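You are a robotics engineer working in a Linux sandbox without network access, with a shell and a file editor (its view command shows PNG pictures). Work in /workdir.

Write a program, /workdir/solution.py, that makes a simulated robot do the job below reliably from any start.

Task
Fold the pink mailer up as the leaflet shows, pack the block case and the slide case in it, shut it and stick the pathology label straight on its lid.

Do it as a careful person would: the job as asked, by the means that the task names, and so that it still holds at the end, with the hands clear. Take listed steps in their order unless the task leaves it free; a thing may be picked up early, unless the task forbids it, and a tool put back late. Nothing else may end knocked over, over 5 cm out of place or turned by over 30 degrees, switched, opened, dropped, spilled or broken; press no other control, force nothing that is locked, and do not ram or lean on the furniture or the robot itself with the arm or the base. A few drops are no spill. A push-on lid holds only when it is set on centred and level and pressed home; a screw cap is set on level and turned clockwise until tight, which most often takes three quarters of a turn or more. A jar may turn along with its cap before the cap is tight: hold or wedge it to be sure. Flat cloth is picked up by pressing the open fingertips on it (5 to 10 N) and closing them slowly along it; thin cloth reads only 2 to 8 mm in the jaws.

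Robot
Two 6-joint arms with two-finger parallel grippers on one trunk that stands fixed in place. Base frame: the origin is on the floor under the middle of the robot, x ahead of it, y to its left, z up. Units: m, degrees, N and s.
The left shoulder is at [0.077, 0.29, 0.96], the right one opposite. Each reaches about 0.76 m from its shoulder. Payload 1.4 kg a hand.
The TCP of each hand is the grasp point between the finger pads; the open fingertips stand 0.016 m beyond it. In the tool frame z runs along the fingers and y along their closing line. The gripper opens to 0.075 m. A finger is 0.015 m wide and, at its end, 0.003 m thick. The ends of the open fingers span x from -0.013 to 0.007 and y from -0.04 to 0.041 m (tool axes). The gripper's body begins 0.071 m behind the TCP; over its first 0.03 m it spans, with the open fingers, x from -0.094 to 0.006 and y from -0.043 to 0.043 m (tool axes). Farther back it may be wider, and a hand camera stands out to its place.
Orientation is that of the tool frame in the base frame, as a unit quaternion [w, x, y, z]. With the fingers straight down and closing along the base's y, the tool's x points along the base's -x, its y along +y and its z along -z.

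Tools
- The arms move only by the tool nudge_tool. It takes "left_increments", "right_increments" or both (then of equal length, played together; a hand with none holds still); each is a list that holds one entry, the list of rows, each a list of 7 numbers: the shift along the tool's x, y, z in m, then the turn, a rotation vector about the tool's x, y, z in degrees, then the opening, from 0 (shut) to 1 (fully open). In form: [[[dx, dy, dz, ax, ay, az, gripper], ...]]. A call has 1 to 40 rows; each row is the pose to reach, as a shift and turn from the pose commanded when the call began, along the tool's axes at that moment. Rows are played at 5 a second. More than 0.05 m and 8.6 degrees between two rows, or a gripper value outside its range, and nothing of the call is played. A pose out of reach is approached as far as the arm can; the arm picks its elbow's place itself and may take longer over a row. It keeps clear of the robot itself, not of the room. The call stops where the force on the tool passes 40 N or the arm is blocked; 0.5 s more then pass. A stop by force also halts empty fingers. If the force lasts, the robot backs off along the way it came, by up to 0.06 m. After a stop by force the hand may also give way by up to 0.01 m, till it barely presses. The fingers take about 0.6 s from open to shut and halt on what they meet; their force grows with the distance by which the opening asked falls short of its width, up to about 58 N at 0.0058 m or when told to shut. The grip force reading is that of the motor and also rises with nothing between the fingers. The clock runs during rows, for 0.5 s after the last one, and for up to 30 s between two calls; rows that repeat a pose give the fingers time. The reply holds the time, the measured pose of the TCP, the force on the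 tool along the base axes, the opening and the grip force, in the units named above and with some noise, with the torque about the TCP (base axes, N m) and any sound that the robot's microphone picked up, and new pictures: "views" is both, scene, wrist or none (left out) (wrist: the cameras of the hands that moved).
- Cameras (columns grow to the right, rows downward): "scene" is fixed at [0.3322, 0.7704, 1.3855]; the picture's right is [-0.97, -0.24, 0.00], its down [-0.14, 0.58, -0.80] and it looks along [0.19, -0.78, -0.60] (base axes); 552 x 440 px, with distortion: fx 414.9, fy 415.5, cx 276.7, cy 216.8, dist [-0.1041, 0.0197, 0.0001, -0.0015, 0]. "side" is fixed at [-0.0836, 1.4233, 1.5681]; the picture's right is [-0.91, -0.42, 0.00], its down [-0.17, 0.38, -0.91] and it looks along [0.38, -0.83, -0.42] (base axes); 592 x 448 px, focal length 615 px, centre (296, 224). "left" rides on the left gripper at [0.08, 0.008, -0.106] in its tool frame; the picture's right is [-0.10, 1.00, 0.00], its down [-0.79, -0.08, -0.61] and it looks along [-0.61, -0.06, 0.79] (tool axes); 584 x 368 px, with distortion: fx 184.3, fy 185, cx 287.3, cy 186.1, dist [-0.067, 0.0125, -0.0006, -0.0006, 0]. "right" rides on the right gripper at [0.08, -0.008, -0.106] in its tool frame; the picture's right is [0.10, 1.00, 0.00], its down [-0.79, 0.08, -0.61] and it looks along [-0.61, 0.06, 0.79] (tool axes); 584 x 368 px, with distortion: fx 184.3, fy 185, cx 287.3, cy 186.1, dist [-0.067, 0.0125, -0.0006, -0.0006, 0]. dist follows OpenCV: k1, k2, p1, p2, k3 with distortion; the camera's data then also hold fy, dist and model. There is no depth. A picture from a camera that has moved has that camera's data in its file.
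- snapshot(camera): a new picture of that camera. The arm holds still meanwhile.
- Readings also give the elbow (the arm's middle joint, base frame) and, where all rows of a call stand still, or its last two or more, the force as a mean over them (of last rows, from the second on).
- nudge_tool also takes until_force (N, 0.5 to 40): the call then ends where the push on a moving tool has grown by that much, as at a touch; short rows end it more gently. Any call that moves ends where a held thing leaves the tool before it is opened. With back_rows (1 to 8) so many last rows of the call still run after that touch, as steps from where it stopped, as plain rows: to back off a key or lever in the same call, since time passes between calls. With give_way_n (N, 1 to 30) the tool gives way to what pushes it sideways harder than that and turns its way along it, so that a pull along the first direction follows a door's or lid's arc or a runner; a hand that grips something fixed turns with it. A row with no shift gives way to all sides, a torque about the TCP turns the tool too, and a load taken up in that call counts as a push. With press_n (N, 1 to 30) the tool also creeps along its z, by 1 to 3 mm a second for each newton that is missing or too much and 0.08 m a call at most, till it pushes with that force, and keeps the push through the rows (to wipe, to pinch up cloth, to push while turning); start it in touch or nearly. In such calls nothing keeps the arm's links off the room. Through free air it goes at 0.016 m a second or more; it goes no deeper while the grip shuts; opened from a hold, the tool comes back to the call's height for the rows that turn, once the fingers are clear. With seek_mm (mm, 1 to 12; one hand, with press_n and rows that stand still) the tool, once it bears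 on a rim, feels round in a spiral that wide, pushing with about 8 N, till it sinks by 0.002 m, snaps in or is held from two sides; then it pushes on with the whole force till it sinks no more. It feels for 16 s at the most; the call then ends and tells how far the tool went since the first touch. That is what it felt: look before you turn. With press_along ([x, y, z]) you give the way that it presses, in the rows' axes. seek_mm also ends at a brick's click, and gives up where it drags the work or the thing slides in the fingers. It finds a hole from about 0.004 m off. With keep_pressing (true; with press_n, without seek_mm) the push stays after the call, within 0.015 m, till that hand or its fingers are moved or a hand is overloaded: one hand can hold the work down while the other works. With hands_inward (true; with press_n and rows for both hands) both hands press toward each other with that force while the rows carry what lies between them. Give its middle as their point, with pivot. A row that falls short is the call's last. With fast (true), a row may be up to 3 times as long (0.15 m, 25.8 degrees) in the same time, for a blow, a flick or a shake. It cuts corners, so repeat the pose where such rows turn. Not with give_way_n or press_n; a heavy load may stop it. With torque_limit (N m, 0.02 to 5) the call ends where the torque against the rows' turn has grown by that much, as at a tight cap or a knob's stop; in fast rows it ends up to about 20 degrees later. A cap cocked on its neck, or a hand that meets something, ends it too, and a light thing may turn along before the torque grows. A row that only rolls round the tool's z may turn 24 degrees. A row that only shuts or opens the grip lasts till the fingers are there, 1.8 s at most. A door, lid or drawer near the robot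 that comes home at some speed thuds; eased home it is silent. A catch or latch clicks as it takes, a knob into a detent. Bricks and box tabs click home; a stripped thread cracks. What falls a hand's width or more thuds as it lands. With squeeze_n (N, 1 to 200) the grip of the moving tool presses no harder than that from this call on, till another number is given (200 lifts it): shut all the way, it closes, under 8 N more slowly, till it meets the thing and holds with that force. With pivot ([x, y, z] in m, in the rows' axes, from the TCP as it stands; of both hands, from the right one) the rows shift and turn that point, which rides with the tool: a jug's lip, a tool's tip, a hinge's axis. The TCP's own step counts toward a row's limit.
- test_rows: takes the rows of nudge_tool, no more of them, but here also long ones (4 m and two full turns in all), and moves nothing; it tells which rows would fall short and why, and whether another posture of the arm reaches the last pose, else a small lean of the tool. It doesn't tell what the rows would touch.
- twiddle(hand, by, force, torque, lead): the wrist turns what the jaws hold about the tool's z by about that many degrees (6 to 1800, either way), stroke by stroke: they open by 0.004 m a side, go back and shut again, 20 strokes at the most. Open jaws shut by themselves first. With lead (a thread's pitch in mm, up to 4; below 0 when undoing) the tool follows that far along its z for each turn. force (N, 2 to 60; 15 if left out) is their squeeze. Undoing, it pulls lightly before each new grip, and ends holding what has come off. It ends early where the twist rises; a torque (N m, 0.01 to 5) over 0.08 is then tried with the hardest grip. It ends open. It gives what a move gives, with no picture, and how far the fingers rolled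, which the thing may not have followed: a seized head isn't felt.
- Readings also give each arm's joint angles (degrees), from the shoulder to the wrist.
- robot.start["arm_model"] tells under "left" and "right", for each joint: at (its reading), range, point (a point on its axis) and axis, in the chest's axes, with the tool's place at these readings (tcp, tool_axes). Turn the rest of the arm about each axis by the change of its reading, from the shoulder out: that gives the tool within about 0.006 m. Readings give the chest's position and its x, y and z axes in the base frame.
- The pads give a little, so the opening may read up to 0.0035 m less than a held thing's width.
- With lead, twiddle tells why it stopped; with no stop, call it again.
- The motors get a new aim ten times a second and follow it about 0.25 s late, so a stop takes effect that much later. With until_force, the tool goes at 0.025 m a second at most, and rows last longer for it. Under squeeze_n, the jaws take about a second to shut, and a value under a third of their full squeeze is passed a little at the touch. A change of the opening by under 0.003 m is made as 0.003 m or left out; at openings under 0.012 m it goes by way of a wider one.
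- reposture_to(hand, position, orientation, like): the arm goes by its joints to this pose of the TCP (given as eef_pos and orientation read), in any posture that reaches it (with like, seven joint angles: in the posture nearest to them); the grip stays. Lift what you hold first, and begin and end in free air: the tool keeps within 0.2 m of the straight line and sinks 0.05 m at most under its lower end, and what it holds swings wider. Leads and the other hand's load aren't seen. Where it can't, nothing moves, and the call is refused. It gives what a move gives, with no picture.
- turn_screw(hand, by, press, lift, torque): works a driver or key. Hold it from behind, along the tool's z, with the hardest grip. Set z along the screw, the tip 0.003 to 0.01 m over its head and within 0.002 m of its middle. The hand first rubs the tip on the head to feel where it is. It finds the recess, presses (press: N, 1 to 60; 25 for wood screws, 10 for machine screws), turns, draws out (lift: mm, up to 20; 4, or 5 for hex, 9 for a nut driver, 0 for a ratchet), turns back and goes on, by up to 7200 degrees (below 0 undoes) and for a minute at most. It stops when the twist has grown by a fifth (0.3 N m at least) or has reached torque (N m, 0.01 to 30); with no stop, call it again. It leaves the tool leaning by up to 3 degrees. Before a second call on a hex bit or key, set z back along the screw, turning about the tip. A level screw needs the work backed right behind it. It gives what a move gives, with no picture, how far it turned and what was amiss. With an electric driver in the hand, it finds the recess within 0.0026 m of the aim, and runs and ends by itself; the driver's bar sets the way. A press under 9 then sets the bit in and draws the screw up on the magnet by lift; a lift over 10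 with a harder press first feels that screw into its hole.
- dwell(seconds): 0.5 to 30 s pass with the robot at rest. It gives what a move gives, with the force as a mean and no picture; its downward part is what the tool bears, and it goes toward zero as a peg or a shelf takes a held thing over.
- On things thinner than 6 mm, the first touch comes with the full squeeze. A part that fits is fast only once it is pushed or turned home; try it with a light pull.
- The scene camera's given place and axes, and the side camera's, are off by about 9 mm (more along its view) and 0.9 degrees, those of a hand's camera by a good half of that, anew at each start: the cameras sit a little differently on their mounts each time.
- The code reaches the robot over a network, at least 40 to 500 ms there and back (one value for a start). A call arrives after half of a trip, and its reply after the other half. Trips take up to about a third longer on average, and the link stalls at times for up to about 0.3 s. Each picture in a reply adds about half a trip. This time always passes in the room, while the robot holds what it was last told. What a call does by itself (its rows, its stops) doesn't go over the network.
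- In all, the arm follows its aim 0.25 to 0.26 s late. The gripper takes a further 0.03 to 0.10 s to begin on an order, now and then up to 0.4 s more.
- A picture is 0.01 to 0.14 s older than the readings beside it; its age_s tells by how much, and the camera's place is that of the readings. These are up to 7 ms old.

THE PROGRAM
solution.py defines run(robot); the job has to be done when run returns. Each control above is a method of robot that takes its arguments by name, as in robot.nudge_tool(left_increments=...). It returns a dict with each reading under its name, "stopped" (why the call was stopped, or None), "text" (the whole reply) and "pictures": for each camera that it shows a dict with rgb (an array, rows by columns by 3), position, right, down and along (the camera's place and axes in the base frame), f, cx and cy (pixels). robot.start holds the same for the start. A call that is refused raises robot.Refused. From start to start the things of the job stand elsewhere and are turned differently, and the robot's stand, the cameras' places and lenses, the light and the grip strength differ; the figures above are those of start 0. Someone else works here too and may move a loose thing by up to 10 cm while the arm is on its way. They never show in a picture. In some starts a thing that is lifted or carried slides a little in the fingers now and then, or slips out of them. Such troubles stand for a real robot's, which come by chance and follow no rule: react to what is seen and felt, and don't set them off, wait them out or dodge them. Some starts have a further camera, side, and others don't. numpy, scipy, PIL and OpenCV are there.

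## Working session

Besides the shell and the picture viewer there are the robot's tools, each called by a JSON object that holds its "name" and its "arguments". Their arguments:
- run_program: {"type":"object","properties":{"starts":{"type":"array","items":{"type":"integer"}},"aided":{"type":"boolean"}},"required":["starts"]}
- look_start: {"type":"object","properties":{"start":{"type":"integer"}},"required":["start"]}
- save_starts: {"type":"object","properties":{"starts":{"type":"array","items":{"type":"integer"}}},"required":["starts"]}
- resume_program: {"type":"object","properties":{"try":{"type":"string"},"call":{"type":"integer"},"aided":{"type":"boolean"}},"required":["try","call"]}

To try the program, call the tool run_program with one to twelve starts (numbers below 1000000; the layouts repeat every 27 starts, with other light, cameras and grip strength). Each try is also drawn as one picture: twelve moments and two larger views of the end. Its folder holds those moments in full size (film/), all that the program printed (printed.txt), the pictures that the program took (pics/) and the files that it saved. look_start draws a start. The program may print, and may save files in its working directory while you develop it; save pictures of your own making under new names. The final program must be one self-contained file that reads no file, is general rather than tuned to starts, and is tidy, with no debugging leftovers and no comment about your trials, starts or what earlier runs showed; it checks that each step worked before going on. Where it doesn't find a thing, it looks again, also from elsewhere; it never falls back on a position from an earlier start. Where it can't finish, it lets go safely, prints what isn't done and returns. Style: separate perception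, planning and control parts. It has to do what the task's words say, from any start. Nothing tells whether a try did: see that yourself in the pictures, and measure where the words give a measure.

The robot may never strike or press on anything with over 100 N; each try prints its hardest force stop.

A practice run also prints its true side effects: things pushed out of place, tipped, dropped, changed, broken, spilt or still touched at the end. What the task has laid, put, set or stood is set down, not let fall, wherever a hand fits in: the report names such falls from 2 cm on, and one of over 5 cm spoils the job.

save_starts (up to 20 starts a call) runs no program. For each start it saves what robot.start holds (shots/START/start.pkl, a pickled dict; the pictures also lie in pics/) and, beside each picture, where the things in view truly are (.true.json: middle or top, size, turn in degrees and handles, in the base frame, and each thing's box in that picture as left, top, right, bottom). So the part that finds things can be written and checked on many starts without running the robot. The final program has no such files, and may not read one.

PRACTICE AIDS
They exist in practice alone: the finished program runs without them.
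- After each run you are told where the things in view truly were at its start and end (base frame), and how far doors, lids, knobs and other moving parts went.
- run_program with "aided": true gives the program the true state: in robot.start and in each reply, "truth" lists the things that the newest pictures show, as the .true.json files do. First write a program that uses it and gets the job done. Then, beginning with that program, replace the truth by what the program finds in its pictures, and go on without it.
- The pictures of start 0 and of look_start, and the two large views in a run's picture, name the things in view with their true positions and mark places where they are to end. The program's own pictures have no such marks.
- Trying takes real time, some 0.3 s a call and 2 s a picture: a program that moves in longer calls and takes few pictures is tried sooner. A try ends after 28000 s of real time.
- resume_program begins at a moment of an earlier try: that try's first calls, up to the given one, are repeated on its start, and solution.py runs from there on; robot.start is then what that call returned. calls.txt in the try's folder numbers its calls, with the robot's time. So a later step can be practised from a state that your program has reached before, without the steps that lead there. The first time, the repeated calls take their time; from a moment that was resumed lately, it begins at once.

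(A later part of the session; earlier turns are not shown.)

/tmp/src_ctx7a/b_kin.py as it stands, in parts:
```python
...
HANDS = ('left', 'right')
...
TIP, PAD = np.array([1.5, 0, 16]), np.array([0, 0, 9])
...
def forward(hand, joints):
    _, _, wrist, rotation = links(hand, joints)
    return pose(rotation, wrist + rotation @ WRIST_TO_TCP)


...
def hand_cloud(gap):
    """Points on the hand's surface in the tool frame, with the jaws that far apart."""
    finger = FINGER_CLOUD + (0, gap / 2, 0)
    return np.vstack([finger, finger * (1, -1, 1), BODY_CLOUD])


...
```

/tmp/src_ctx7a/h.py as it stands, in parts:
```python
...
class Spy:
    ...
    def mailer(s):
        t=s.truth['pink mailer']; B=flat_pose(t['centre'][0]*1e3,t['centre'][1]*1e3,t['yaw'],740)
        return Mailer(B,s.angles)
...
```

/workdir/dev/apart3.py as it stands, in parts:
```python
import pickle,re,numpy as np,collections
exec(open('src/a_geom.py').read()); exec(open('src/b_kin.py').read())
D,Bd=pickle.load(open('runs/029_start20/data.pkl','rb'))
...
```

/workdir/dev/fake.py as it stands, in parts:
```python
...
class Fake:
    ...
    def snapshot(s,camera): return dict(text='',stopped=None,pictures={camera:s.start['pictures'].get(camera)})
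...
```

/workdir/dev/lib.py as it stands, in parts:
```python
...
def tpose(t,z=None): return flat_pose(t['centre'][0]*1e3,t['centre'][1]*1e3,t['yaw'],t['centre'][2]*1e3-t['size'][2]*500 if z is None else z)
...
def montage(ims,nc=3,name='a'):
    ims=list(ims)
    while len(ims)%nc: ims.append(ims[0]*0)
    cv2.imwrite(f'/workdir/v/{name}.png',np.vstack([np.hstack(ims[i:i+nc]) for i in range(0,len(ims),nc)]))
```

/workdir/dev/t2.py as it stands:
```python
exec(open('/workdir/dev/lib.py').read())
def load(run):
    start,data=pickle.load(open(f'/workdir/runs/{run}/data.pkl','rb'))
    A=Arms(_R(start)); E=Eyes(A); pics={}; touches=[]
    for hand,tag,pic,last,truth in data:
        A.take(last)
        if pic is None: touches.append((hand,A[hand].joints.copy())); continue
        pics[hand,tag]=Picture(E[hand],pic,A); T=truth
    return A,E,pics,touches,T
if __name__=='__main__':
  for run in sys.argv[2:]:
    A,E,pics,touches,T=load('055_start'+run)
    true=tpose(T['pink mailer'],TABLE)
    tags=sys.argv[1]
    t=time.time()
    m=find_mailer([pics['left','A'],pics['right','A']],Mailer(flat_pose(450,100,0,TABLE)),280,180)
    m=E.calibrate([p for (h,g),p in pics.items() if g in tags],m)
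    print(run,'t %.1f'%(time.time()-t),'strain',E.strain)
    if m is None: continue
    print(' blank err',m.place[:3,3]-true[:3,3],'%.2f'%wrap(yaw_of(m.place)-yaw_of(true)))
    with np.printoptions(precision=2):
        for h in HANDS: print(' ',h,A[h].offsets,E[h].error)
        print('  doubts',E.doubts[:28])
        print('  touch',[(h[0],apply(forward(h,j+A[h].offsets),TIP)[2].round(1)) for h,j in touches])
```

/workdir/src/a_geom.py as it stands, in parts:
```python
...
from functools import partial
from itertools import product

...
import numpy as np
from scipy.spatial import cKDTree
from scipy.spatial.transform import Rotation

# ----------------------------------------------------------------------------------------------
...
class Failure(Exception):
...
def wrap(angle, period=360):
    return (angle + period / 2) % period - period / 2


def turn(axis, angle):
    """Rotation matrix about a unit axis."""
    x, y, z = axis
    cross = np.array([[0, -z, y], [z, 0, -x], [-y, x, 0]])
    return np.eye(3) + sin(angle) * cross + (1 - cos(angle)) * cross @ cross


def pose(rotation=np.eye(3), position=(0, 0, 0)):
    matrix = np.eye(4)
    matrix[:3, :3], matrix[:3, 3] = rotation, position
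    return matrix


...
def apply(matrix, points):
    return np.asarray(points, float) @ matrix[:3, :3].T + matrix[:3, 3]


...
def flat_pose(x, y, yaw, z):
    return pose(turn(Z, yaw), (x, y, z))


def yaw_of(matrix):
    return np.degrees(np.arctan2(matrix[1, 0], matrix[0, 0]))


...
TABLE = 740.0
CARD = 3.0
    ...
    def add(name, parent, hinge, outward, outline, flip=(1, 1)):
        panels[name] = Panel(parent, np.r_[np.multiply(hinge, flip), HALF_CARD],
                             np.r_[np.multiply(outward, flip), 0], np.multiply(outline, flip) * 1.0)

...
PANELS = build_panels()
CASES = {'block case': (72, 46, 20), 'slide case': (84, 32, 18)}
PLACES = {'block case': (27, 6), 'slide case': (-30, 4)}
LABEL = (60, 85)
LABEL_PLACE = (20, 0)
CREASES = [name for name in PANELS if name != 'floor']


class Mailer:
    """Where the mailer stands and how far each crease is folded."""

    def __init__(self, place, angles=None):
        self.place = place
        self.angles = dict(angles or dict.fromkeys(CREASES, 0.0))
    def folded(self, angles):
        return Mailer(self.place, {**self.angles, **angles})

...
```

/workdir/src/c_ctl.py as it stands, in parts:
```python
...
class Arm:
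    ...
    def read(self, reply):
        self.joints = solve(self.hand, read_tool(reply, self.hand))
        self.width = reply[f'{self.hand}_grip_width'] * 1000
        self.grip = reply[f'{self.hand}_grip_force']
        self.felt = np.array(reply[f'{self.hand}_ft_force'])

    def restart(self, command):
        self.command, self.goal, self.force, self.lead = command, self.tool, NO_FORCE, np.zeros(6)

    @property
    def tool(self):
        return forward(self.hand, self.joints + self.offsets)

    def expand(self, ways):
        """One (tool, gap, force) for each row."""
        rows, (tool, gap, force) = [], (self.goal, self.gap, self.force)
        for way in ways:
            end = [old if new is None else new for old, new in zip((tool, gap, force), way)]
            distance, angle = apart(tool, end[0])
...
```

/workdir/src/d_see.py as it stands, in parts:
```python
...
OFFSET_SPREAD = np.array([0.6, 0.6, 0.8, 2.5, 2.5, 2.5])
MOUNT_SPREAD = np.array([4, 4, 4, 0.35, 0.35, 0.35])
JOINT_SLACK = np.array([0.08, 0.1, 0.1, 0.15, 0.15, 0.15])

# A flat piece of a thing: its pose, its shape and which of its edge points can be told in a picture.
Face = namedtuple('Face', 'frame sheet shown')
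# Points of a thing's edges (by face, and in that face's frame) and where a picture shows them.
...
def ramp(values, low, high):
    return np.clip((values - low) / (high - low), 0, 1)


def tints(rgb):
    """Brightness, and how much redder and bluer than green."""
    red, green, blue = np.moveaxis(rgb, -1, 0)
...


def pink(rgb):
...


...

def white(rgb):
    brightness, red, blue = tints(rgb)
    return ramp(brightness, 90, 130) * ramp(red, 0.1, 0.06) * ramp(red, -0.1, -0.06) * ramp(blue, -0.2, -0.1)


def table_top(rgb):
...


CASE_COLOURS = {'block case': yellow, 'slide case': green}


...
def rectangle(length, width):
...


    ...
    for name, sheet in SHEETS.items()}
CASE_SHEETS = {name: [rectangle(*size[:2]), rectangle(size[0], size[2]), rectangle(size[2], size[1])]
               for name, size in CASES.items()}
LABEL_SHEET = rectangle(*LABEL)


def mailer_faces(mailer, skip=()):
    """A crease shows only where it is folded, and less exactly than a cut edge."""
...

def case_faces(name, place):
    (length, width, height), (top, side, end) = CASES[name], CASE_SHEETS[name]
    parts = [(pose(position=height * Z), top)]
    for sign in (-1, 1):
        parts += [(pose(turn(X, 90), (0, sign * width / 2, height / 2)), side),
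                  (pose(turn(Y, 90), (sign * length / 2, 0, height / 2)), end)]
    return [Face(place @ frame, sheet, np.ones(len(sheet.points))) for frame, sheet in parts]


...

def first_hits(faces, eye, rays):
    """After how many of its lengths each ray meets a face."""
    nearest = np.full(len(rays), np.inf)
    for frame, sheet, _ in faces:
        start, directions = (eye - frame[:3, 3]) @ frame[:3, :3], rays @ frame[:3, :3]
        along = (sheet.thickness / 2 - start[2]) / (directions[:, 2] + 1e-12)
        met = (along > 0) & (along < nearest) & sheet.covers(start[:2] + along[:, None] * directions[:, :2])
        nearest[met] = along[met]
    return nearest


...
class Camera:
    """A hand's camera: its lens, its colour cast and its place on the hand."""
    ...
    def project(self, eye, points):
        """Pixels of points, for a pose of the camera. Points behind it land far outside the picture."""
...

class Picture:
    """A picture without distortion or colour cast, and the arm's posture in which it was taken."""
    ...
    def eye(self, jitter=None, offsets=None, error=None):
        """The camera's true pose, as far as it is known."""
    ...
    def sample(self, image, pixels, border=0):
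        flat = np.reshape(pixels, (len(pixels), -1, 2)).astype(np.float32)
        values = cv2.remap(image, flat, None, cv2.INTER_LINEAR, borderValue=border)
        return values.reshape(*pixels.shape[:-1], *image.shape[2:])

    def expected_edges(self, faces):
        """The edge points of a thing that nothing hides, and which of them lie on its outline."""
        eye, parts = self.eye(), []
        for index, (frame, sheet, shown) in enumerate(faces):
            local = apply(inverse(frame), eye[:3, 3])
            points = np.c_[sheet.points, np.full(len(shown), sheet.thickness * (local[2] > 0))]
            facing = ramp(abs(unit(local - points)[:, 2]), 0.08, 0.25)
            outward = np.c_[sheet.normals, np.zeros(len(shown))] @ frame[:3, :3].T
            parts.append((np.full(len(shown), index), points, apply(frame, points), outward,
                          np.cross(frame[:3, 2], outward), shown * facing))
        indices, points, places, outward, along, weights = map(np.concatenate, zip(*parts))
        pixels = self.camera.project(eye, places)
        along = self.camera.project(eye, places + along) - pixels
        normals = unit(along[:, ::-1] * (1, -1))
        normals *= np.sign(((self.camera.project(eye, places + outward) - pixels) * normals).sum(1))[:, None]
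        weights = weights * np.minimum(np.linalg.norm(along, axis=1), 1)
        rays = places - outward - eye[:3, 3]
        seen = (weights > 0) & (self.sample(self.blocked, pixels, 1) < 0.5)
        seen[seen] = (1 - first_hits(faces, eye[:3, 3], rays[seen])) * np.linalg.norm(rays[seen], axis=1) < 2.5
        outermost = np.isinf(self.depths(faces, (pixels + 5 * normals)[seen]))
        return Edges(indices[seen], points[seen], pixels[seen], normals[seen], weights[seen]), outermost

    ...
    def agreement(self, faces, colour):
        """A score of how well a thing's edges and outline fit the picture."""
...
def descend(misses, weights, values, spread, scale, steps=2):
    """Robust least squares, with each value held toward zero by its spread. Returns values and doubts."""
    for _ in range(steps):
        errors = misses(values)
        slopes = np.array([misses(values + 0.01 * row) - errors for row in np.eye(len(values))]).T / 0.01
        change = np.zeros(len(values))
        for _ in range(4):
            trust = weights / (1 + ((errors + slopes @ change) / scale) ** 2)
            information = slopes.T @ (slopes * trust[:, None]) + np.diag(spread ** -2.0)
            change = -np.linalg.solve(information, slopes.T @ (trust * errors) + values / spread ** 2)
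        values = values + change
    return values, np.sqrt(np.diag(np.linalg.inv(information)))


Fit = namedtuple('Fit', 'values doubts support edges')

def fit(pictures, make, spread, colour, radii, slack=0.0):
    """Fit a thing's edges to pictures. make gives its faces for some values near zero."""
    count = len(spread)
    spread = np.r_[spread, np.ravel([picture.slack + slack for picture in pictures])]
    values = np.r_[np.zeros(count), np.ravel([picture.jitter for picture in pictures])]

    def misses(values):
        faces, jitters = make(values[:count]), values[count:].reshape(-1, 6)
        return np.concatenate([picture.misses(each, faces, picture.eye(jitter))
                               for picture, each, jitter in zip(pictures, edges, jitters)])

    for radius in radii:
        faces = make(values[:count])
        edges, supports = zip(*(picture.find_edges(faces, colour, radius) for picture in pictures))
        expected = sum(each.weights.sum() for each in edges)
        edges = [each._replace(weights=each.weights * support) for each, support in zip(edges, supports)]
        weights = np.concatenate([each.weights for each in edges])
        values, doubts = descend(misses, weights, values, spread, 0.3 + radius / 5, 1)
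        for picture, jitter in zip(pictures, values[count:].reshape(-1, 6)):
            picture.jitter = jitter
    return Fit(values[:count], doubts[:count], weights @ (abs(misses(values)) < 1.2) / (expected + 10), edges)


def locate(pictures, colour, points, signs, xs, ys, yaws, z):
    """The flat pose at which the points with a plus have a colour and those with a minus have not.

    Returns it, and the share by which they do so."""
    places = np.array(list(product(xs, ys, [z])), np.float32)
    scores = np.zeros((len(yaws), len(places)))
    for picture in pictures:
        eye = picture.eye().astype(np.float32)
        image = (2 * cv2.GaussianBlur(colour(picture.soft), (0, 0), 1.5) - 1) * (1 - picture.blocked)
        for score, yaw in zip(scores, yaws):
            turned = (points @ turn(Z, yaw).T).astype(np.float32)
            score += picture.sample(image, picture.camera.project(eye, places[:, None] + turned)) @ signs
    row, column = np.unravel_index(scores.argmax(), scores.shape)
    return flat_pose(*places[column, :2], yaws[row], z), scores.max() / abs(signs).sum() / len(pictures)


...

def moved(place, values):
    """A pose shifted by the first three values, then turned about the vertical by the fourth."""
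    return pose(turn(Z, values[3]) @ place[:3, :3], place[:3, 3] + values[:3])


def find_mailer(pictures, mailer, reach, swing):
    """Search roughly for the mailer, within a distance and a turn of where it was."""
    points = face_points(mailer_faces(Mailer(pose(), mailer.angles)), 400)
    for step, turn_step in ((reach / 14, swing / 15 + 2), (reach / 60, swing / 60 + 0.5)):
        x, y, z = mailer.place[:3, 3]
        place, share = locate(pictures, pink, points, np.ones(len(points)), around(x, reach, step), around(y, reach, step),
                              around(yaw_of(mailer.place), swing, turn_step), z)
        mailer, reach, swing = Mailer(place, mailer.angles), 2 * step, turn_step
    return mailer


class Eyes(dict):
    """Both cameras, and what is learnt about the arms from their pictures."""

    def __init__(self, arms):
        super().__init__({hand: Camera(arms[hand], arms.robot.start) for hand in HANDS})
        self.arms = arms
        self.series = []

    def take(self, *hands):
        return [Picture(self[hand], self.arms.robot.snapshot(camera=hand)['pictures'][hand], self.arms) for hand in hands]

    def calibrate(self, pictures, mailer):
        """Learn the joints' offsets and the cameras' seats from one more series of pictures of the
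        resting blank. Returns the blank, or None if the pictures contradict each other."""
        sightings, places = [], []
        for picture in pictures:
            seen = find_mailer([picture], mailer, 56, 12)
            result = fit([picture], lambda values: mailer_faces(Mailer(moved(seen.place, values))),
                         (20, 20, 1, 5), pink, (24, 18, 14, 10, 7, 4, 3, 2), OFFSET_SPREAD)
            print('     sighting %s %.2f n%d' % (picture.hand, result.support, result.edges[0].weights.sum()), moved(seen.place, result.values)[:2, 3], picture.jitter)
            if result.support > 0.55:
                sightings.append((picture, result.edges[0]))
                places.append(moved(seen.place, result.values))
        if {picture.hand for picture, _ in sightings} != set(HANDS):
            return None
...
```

View /workdir/v/a.png

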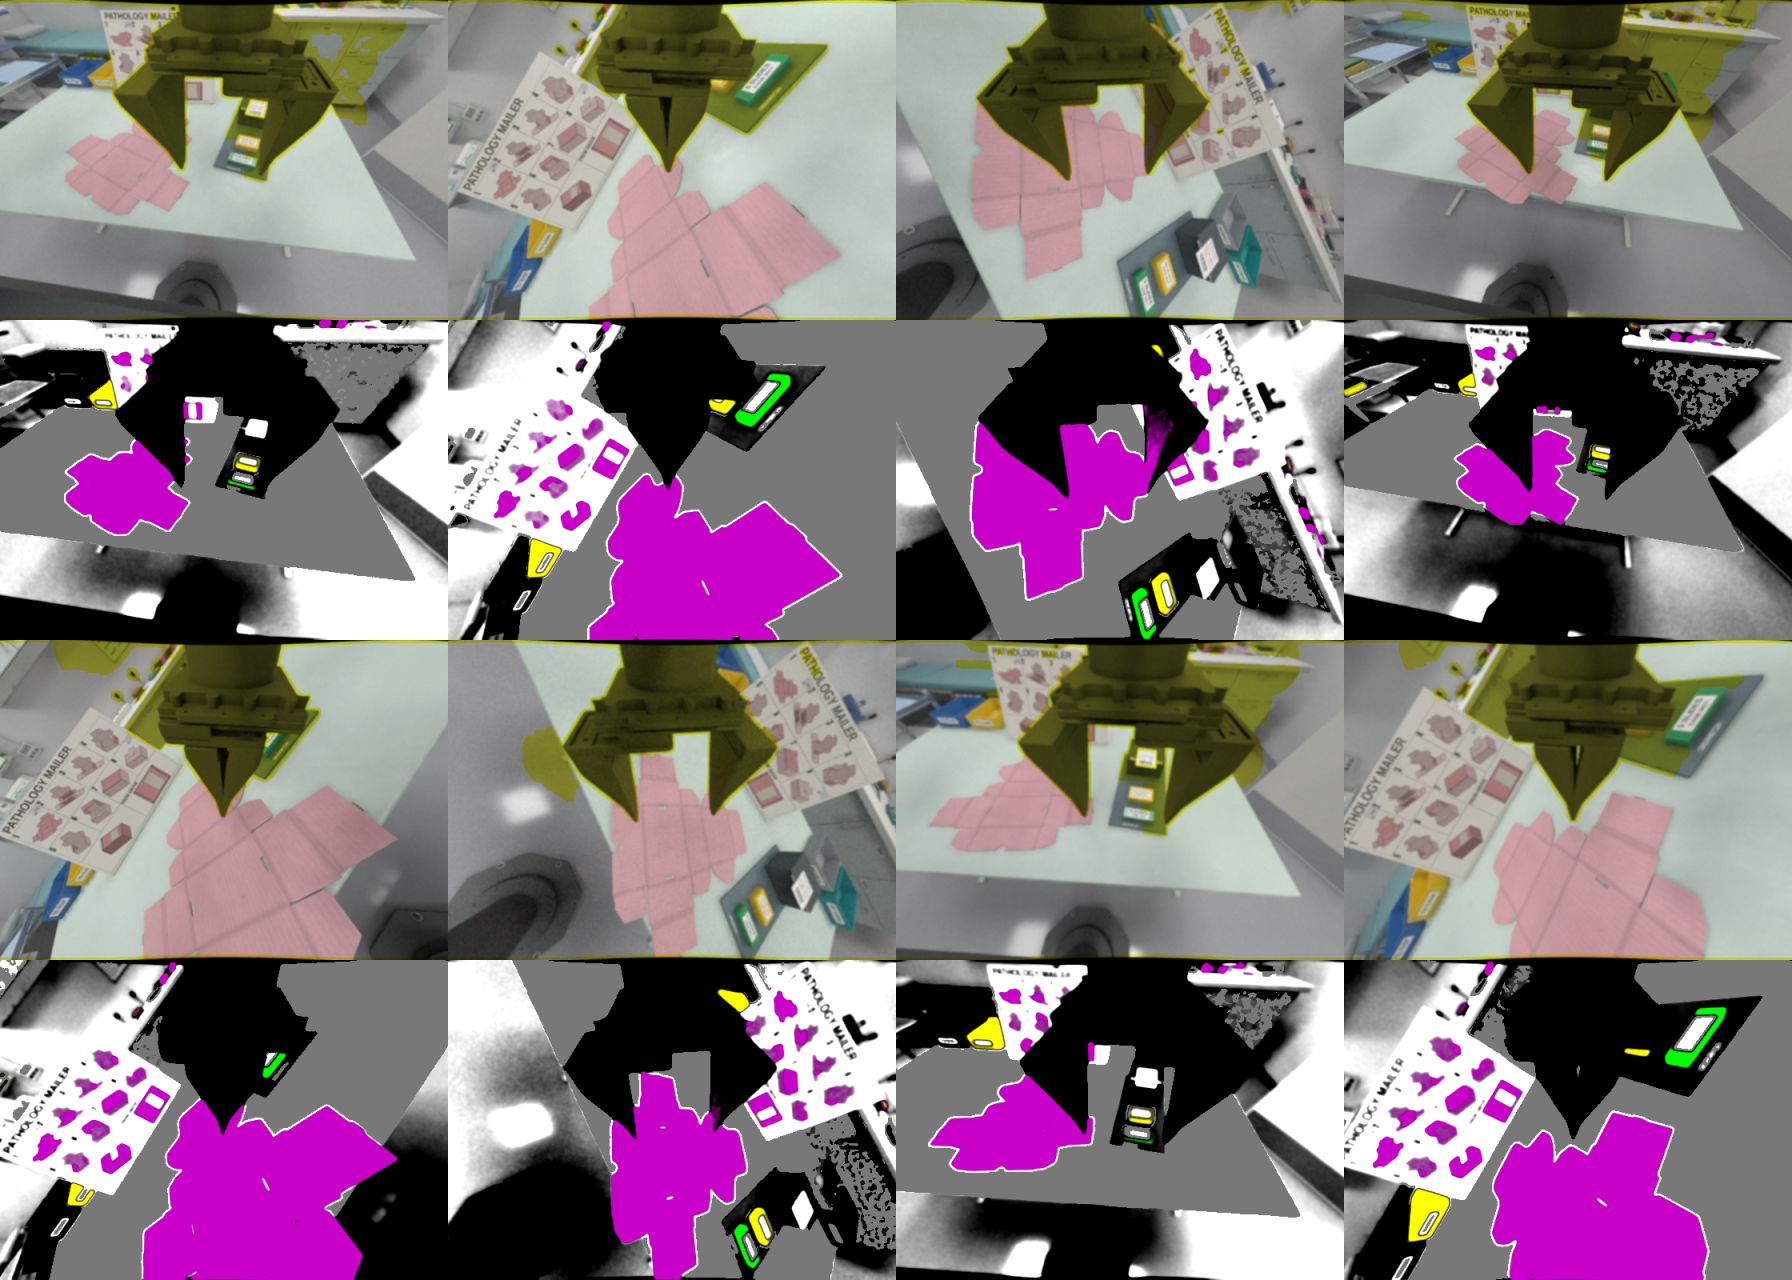

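```bash
cd /workdir && cp -r src /workdir/src_ctx7 && python3 - <<'EOF'
import re
p='src/d_see.py'; s=open(p).read()
s=s.replace('''JOINT_SLACK = np.array([0.08, 0.1, 0.1, 0.15, 0.15, 0.15])
''','''JOINT_SLACK = np.array([0.08, 0.1, 0.1, 0.15, 0.15, 0.15])
CELL = 2.0
GRID = np.dstack(np.meshgrid(np.arange(150, 880, CELL), np.arange(-520, 660, CELL), indexing='ij'))
''')
s=s.replace('''def white(rgb):
    brightness, red, blue = tints(rgb)
    return ramp(brightness, 90, 130) * ramp(red, 0.1, 0.06) * ramp(red, -0.1, -0.06) * ramp(blue, -0.2, -0.1)
''','''def white(rgb):
    brightness, red, blue = tints(rgb)
    return ramp(brightness, 90, 130) * ramp(red, 0.1, 0.06) * ramp(red, -0.025, -0.01) * ramp(blue, -0.2, -0.1)
''')
s=s.replace('''CASE_COLOURS = {'block case': yellow, 'slide case': green}
''','''COLOURS = {'block case': yellow, 'slide case': green, 'label': white}
''')
s=s.replace('''CASE_SHEETS = {name: [rectangle(*size[:2]), rectangle(size[0], size[2]), rectangle(size[2], size[1])]
               for name, size in CASES.items()}
LABEL_SHEET = rectangle(*LABEL)
''','''
''')
a=s.index('def case_faces'); b=s.index('def first_hits')
s=s[:a]+'''def block_faces(length, width, height):
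    parts = [(pose(position=height * Z), rectangle(length, width))]
    for sign in (-1, 1) if height else ():
        parts += [(pose(turn(X, 90), (0, sign * width / 2, height / 2)), rectangle(length, height)),
                  (pose(turn(Y, 90), (sign * length / 2, 0, height / 2)), rectangle(height, width))]
    return [Face(frame, sheet, np.ones(len(sheet.points))) for frame, sheet in parts]


THING_FACES = {name: block_faces(*size) for name, size in SIZES.items()}


def thing_faces(name, place):
    return [face._replace(frame=place @ face.frame) for face in THING_FACES[name]]


'''+s[b:]
s=s.replace('''    def expected_edges(self, faces):''','''    def plan_view(self, colour, z):
        """Which cells of the grid have a colour, if all that is seen lay at one height."""
        pixels = self.camera.project(self.eye(), np.dstack([GRID, np.full(GRID.shape[:2], z)]))
        return np.uint8(self.sample(np.float32(colour(self.soft) * (1 - self.blocked)), pixels) > 0.5)

    def expected_edges(self, faces):''')
a=s.index('def locate(')
s=s[:a]+'''def moved(place, values):
    """A pose shifted by the first three values, then turned about the vertical by the fourth."""
    return pose(turn(Z, values[3]) @ place[:3, :3], place[:3, 3] + values[:3])


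def find_mailer(pictures, mailer, reach, swing):
    """Search roughly for the mailer, within a distance and a turn of where it was."""
    points = np.vstack([apply(frame, np.pad(sheet.spots, ((0, 0), (0, 1))))
                        for frame, sheet, _ in mailer_faces(Mailer(pose(), mailer.angles))])
    points = points[np.linspace(0, len(points) - 1, 400).astype(int)]
    images = [(2 * cv2.GaussianBlur(pink(picture.soft), (0, 0), 1.5) - 1) * (1 - picture.blocked) for picture in pictures]
    place = mailer.place
    for step, turn_step in ((reach / 14, swing / 15 + 2), (reach / 60, swing / 60 + 0.5)):
        shifts = np.arange(-reach, reach + step / 2, step)
        places = np.float32(place[:3, 3] + list(product(shifts, shifts, [0])))
        yaws = yaw_of(place) + np.arange(-swing, swing + turn_step / 2, turn_step)
        scores = np.array([sum(picture.sample(image, picture.camera.project(
            np.float32(picture.eye()), places[:, None] + np.float32(points @ turn(Z, yaw).T))).sum(1)
            for picture, image in zip(pictures, images)) for yaw in yaws])
        row, column = np.unravel_index(scores.argmax(), scores.shape)
        place, reach, swing = pose(turn(Z, yaws[row]), places[column]), 2 * step, turn_step
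    return Mailer(place, mailer.angles)


def fit_mailer(pictures, mailer, spreads, radii, skip=(), slack=0.0):
    """Fit the mailer's place, and the creases for which a spread is given."""
    def changed(values):
        angles = {name: mailer.angles[name] + value for name, value in zip(spreads, values[4:])}
        return Mailer(moved(mailer.place, values * (np.arange(len(values)) != 2)), {**mailer.angles, **angles})

    result = fit(pictures, lambda values: mailer_faces(changed(values), skip),
                 [15, 15, 1, 5, *spreads.values()], pink, radii, slack)
    return changed(result.values), result


def track_mailer(pictures, mailer, unsure):
    """The mailer as the pictures show it, or None. The unsure creases may be folded anyhow."""
    loose = set(unsure)
    for name in CREASES:
        if PANELS[name].parent in loose:
            loose.add(name)
    spreads = {name: 6 if name in loose else 3 if abs(angle) > 8 else 1 for name, angle in mailer.angles.items()}
    for searched in (False, True):
        seen = find_mailer(pictures, mailer, 130, 45) if searched else mailer
        seen, _ = fit_mailer(pictures, seen, {}, (14, 10, 7, 5, 3, 2), loose)
        for name in unsure:
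            angles = np.arange(-12, 132, 4.0)
            scores = [sum(picture.agreement(mailer_faces(seen.folded({name: angle})), pink) for picture in pictures)
                      - abs(angle - mailer.angles[name]) / 20 for angle in angles]
            seen = seen.folded({name: angles[np.argmax(scores)]})
        seen, result = fit_mailer(pictures, seen, spreads, (5, 4, 3, 2, 2))
        if result.support > 0.45:
            return seen
        for picture in pictures:
            picture.jitter = np.zeros(6)
    return None


def fit_thing(pictures, name, place, rise=2):
    """A case's or the label's pose near a rough one, or None."""
    result = fit(pictures, lambda values: thing_faces(name, moved(place, values)),
                 (12, 12, rise, 8), COLOURS[name], (9, 7, 5, 3, 2, 2))
    return moved(place, result.values) if result.support > 0.45 else None


def find_thing(pictures, name, z):
    """A case's or the label's pose, wherever it stands at about some height, or None."""
    length, width, height = SIZES[name]
    patches = []
    for picture in pictures:
        mask = cv2.morphologyEx(picture.plan_view(COLOURS[name], z + height / 2), cv2.MORPH_CLOSE, np.ones((3, 3)))
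        for contour in cv2.findContours(mask, cv2.RETR_EXTERNAL, cv2.CHAIN_APPROX_SIMPLE)[0]:
            corners = GRID[0, 0] + CELL * cv2.boxPoints(cv2.minAreaRect(contour))[:, ::-1]
            for along, across in permutations(np.diff(corners[:3], axis=0)):
                misfit = abs(np.linalg.norm(along) - length) + abs(np.linalg.norm(across) - width)
                yaw = wrap(np.degrees(np.arctan2(along[1], along[0])) + 90, 180) - 90
                patches.append((misfit, flat_pose(*corners.mean(0), yaw, z), picture))
    for misfit, place, picture in sorted(patches, key=lambda patch: patch[0])[:4]:
        place = fit_thing([picture], name, place) if misfit < 20 + 1.5 * height else None
        if place is not None:
            return place
    return None


class Table:
    """The table's near edge and the free room on its top."""

    def __init__(self, pictures):
        bare, card = (np.max([picture.plan_view(colour, TABLE) for picture in pictures], 0) for colour in (table_top, pink))
        first, columns = cv2.morphologyEx(bare, cv2.MORPH_OPEN, np.ones((7, 7))).argmax(0), np.arange(bare.shape[1])
        edge = GRID[first, columns][(first > 0) & (card[first - 5, columns] == 0)][::4]
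        self.slant, self.near = siegelslopes(*edge.T)
        free = cv2.morphologyEx(bare | card | (self.inside(GRID) < 12), cv2.MORPH_CLOSE, np.ones((7, 7)))
        self.distances = CELL * (distance_transform_edt(free) - distance_transform_edt(1 - free))

    def inside(self, points):
        return points[..., 0] - self.near - self.slant * points[..., 1]

    def clearance(self, points):
        cells = np.clip(((points[..., :2] - GRID[0, 0]) / CELL).astype(int), 0, np.subtract(GRID.shape[:2], 1))
        return self.distances[cells[..., 0], cells[..., 1]]


class Eyes(dict):
    """Both cameras, and what is learnt about the arms from their pictures."""

    def __init__(self, arms):
        super().__init__({hand: Camera(arms[hand], arms.robot.start) for hand in HANDS})
        self.arms = arms
        self.series, self.touches = [], []

    def take(self, *hands):
        return [Picture(self[hand], self.arms.robot.snapshot(camera=hand)['pictures'][hand], self.arms) for hand in hands]

    def note_touch(self, hand):
        """The shut fingers now press lightly on the flat blank."""
        self.touches.append((hand, self.arms[hand].joints))

    def calibrate(self, pictures, blank):
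        """Learn the joints' offsets and the cameras' seats from one more series of pictures of the
        resting blank. Returns the blank, or None if the pictures contradict each other."""
        sightings, places = [], []
        for picture in pictures:
            seen, result = fit_mailer([picture], find_mailer([picture], blank, 56, 12), {},
                                      (24, 18, 14, 10, 7, 4, 3, 2), slack=OFFSET_SPREAD)
            picture.jitter = np.zeros(6)
            if result.support > 0.55:
                sightings.append((picture, result.edges[0]))
                places.append(seen.place)
        if {picture.hand for picture, _ in sightings} != set(HANDS):
            return None
        series = self.series + [(places[0], sightings)]
        shots = [(index, *shot) for index, (_, sightings) in enumerate(series) for shot in sightings]
        spread = np.r_[np.tile(np.r_[OFFSET_SPREAD, MOUNT_SPREAD], 2), 2, np.tile((100, 100, 30), len(series)),
                       np.ravel([picture.slack for _, picture, _ in shots])]
        tips = hand_cloud(0.0)[hand_cloud(0.0)[:, 2] == TIP[2]]

        def unpack(values):
            arms, rise, blanks, jitters = np.split(values, (24, 25, 25 + 3 * len(series)))
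            return (dict(zip(HANDS, arms.reshape(2, 2, 6))), jitters.reshape(-1, 6), [
                flat_pose(*place[:2, 3] + shift[:2], yaw_of(place) + shift[2], TABLE + rise[0])
                for (place, _), shift in zip(series, blanks.reshape(-1, 3))])

        def misses(values):
            arms, jitters, blanks = unpack(values)
            heights = [apply(forward(hand, joints + arms[hand][0]), tips)[:, 2].min() for hand, joints in self.touches]
            return np.concatenate([0.3 * (np.array(heights) + 1 - CARD - blanks[0][2, 3])] + [
                picture.misses(edges, [Face(blanks[index], None, None)] * len(PANELS), picture.eye(jitter, *arms[picture.hand]))
                for (index, picture, edges), jitter in zip(shots, jitters)])

        values = np.zeros(len(spread))
        weights = np.concatenate([np.full(len(self.touches), 15), *(edges.weights for _, _, edges in shots)])
        for scale in (50, 3, 0.7):
            values = descend(misses, weights, values, spread, scale)
        arms, jitters, blanks = unpack(values)
        if abs(jitters / JOINT_SLACK).max() > 6:
            return None
        self.series = series
        for hand, camera in self.items():
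            camera.arm.correct(arms[hand][0])
            camera.error = arms[hand][1]
        for (_, picture, _), jitter in zip(shots, jitters):
            picture.jitter = jitter
        return Mailer(blanks[-1])


'''
s=s.replace('''"""Robust least squares, with each value held toward zero by its spread. Returns values and doubts."""''','''"""Robust least squares, with each value held toward zero by its spread."""''')
s=s.replace("    return values, np.sqrt(np.diag(np.linalg.inv(information)))\n","    return values\n")
s=s.replace("'values doubts support edges'","'values support edges'").replace("values, doubts = descend(","values = descend(").replace("Fit(values[:count], doubts[:count], ","Fit(values[:count], ")
open(p,'w').write(s)

p='src/a_geom.py'; s=open(p).read()
s=s.replace("from itertools import product","from itertools import permutations, product")
s=s.replace("from scipy.spatial import cKDTree\nfrom scipy.spatial.transform import Rotation\n","from scipy.ndimage import distance_transform_edt\nfrom scipy.spatial import cKDTree\nfrom scipy.spatial.transform import Rotation\nfrom scipy.stats import siegelslopes\n")
s=s.replace('''CASES = {'block case': (72, 46, 20), 'slide case': (84, 32, 18)}
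PLACES = {'block case': (27, 6), 'slide case': (-30, 4)}
LABEL = (60, 85)
LABEL_PLACE = (20, 0)
CREASES = [name for name in PANELS if name != 'floor']
''','''CREASES = [name for name in PANELS if name != 'floor']

# The other things: their sizes, how high over the table they wait, and their places in the mailer's frame.
CASES = ('block case', 'slide case')
SIZES = {'block case': (72, 46, 20), 'slide case': (84, 32, 18), 'label': (60, 85, 0)}
HEIGHTS = {'block case': 8, 'slide case': 8, 'label': 83}
PLACES = {'block case': (27, 6), 'slide case': (-30, 4), 'label': (20, 0)}
''')
open(p,'w').write(s)

p='src/c_ctl.py'; s=open(p).read()
s=s.replace('''    @property
    def tool(self):''','''    def correct(self, offsets):
        """Take on a better estimate of how the joints stand off their readings."""
        self.offsets = offsets
        self.goal = self.tool

    @property
    def tool(self):''')
open(p,'w').write(s)
EOF
python3 -c "import scipy,cv2,sys;print(scipy.__version__,cv2.__version__,sys.version)"
cat > dev/t3.py <<'EOF'
__name__='x'
exec(open('/workdir/dev/t2.py').read())
ims=[]
for run in (0,1,8,11,17,20):
    A,E,pics,touches,T=load('055_start%d'%run)
    P=[p for (h,g),p in pics.items() if g in 'AB']
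    m=find_mailer([pics['left','A'],pics['right','A']],Mailer(flat_pose(450,100,0,TABLE)),280,180)
    m=E.calibrate(P,m); true=tpose(T['pink mailer'],TABLE)
    t=time.time(); tb=Table(P); print(run,'blank',m.place[:3,3]-true[:3,3],'%.1f'%wrap(yaw_of(m.place)-yaw_of(true)),'edge %.0f %.3f'%(tb.near,tb.slant),'%.1fs'%(time.time()-t))
    for n in SIZES:
        t=time.time(); q=find_thing(P,n,m.place[2,3]+HEIGHTS[n]); tt=tpose(T[n if n!='label' else 'pathology label'])
        print('   ',n,None if q is None else (q[:3,3]-tt[:3,3],round(wrap(yaw_of(q)-yaw_of(tt),180),1)),'%.1fs'%(time.time()-t))
    im=cv2.cvtColor(np.uint8(np.clip(tb.distances*2+100*(tb.distances>0),0,255)),cv2.COLOR_GRAY2BGR); im[tb.inside(GRID)<0]//=2
    ims.append(im[::-1,::-1])
montage(ims,3)
EOF
python3 dev/t3.py
```

```text
1.16.1 4.12.0 3.13.15 (main, Aug  5 2026, 12:25:43) [GCC 15.3.0]
0 blank [ 3.9  3.1 -0.4] -1.0 edge 271 0.010 0.1s
    block case (array([ 0.6,  5.3, -0.4]), np.float64(-1.3)) 0.1s
    slide case (array([ 3.3,  0.8, -1.8]), np.float64(1.4)) 0.1s
    label (array([-5.1,  6.5,  0.4]), np.float64(-0.8)) 0.1s
1 blank [-7.1  0.5 -1.8] 0.0 edge 354 0.000 0.1s
    block case (array([-3. , -0.6, -2.6]), np.float64(1.4)) 0.1s
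    slide case (array([-1.7, -1.8, -2.7]), np.float64(0.6)) 0.1s
    label None 0.1s
8 blank [-5.1 -7.  -0.8] -0.7 edge 262 0.007 0.1s
    block case (array([-4.6, -7.2, -0.8]), np.float64(-0.5)) 0.1s
    slide case (array([-5.6, -7.5, -1.1]), np.float64(-0.3)) 0.1s
    label (array([-8.6, -4.5,  1.1]), np.float64(-0.5)) 0.1s
11 blank [ 1.1 -5.4 -0. ] -1.4 edge 266 0.020 0.2s
    block case (array([-8.5, -6.4, -0.4]), np.float64(-0.6)) 0.1s
    slide case (array([-7. , -6.1, -0.5]), np.float64(-0.2)) 0.1s
    label (array([-6. , -6. ,  1.9]), np.float64(-0.9)) 0.1s
17 blank [ 1.   3.  -0.9] -0.6 edge 271 0.005 0.2s
    block case (array([ 3.4,  2.6, -1.6]), np.float64(0.1)) 0.1s
    slide case None 0.1s
    label (array([-1.2,  8.2, -0.4]), np.float64(-1.1)) 0.1s
20 blank [ 1.1  0.  -1. ] -0.2 edge 270 0.000 0.2s
    block case (array([ 2.7, -2.6, -1.4]), np.float64(1.3)) 0.1s
    slide case None 0.1s
    label None 0.1s
```

View /workdir/v/a.png

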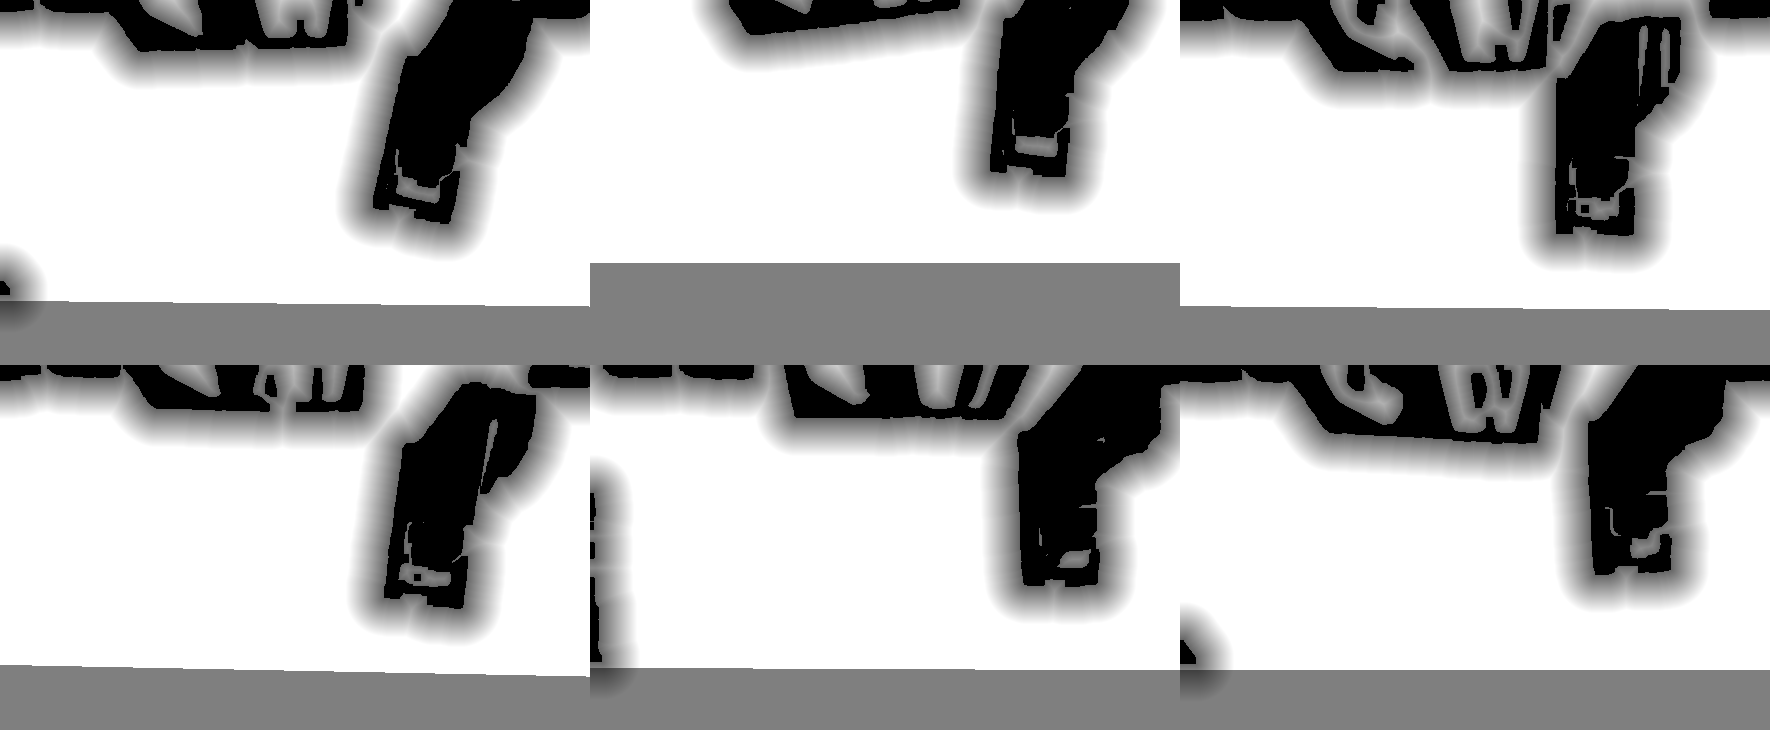

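```bash
cd /workdir
python3 - <<'EOF'
p='src/d_see.py'; s=open(p).read()
old=s[s.index("        bare, card = (np.max("):s.index("        edge = GRID[first")]
new='''        bare, card, other = (np.max([picture.plan_view(colour, TABLE) for picture in pictures], 0)
                             for colour in (table_top, pink, lambda rgb: ~table_top(rgb)))
        first = cv2.morphologyEx(bare & (1 - other), cv2.MORPH_OPEN, np.ones((7, 7))).argmax(0)
        columns = np.arange(len(first))
'''
s=s.replace(old,new); open(p,'w').write(s)
EOF
python3 dev/t3.py | grep edge
```

```text
0 blank [ 3.9  3.1 -0.4] -1.0 edge 274 0.007 0.3s
1 blank [-7.1  0.5 -1.8] 0.0 edge 362 -0.005 0.2s
8 blank [-5.1 -7.  -0.8] -0.7 edge 265 0.007 0.2s
11 blank [ 1.1 -5.4 -0. ] -1.4 edge 270 0.016 0.2s
17 blank [ 1.   3.  -0.9] -0.6 edge 273 0.002 0.2s
20 blank [ 1.1  0.  -1. ] -0.2 edge 274 -0.000 0.2s
```

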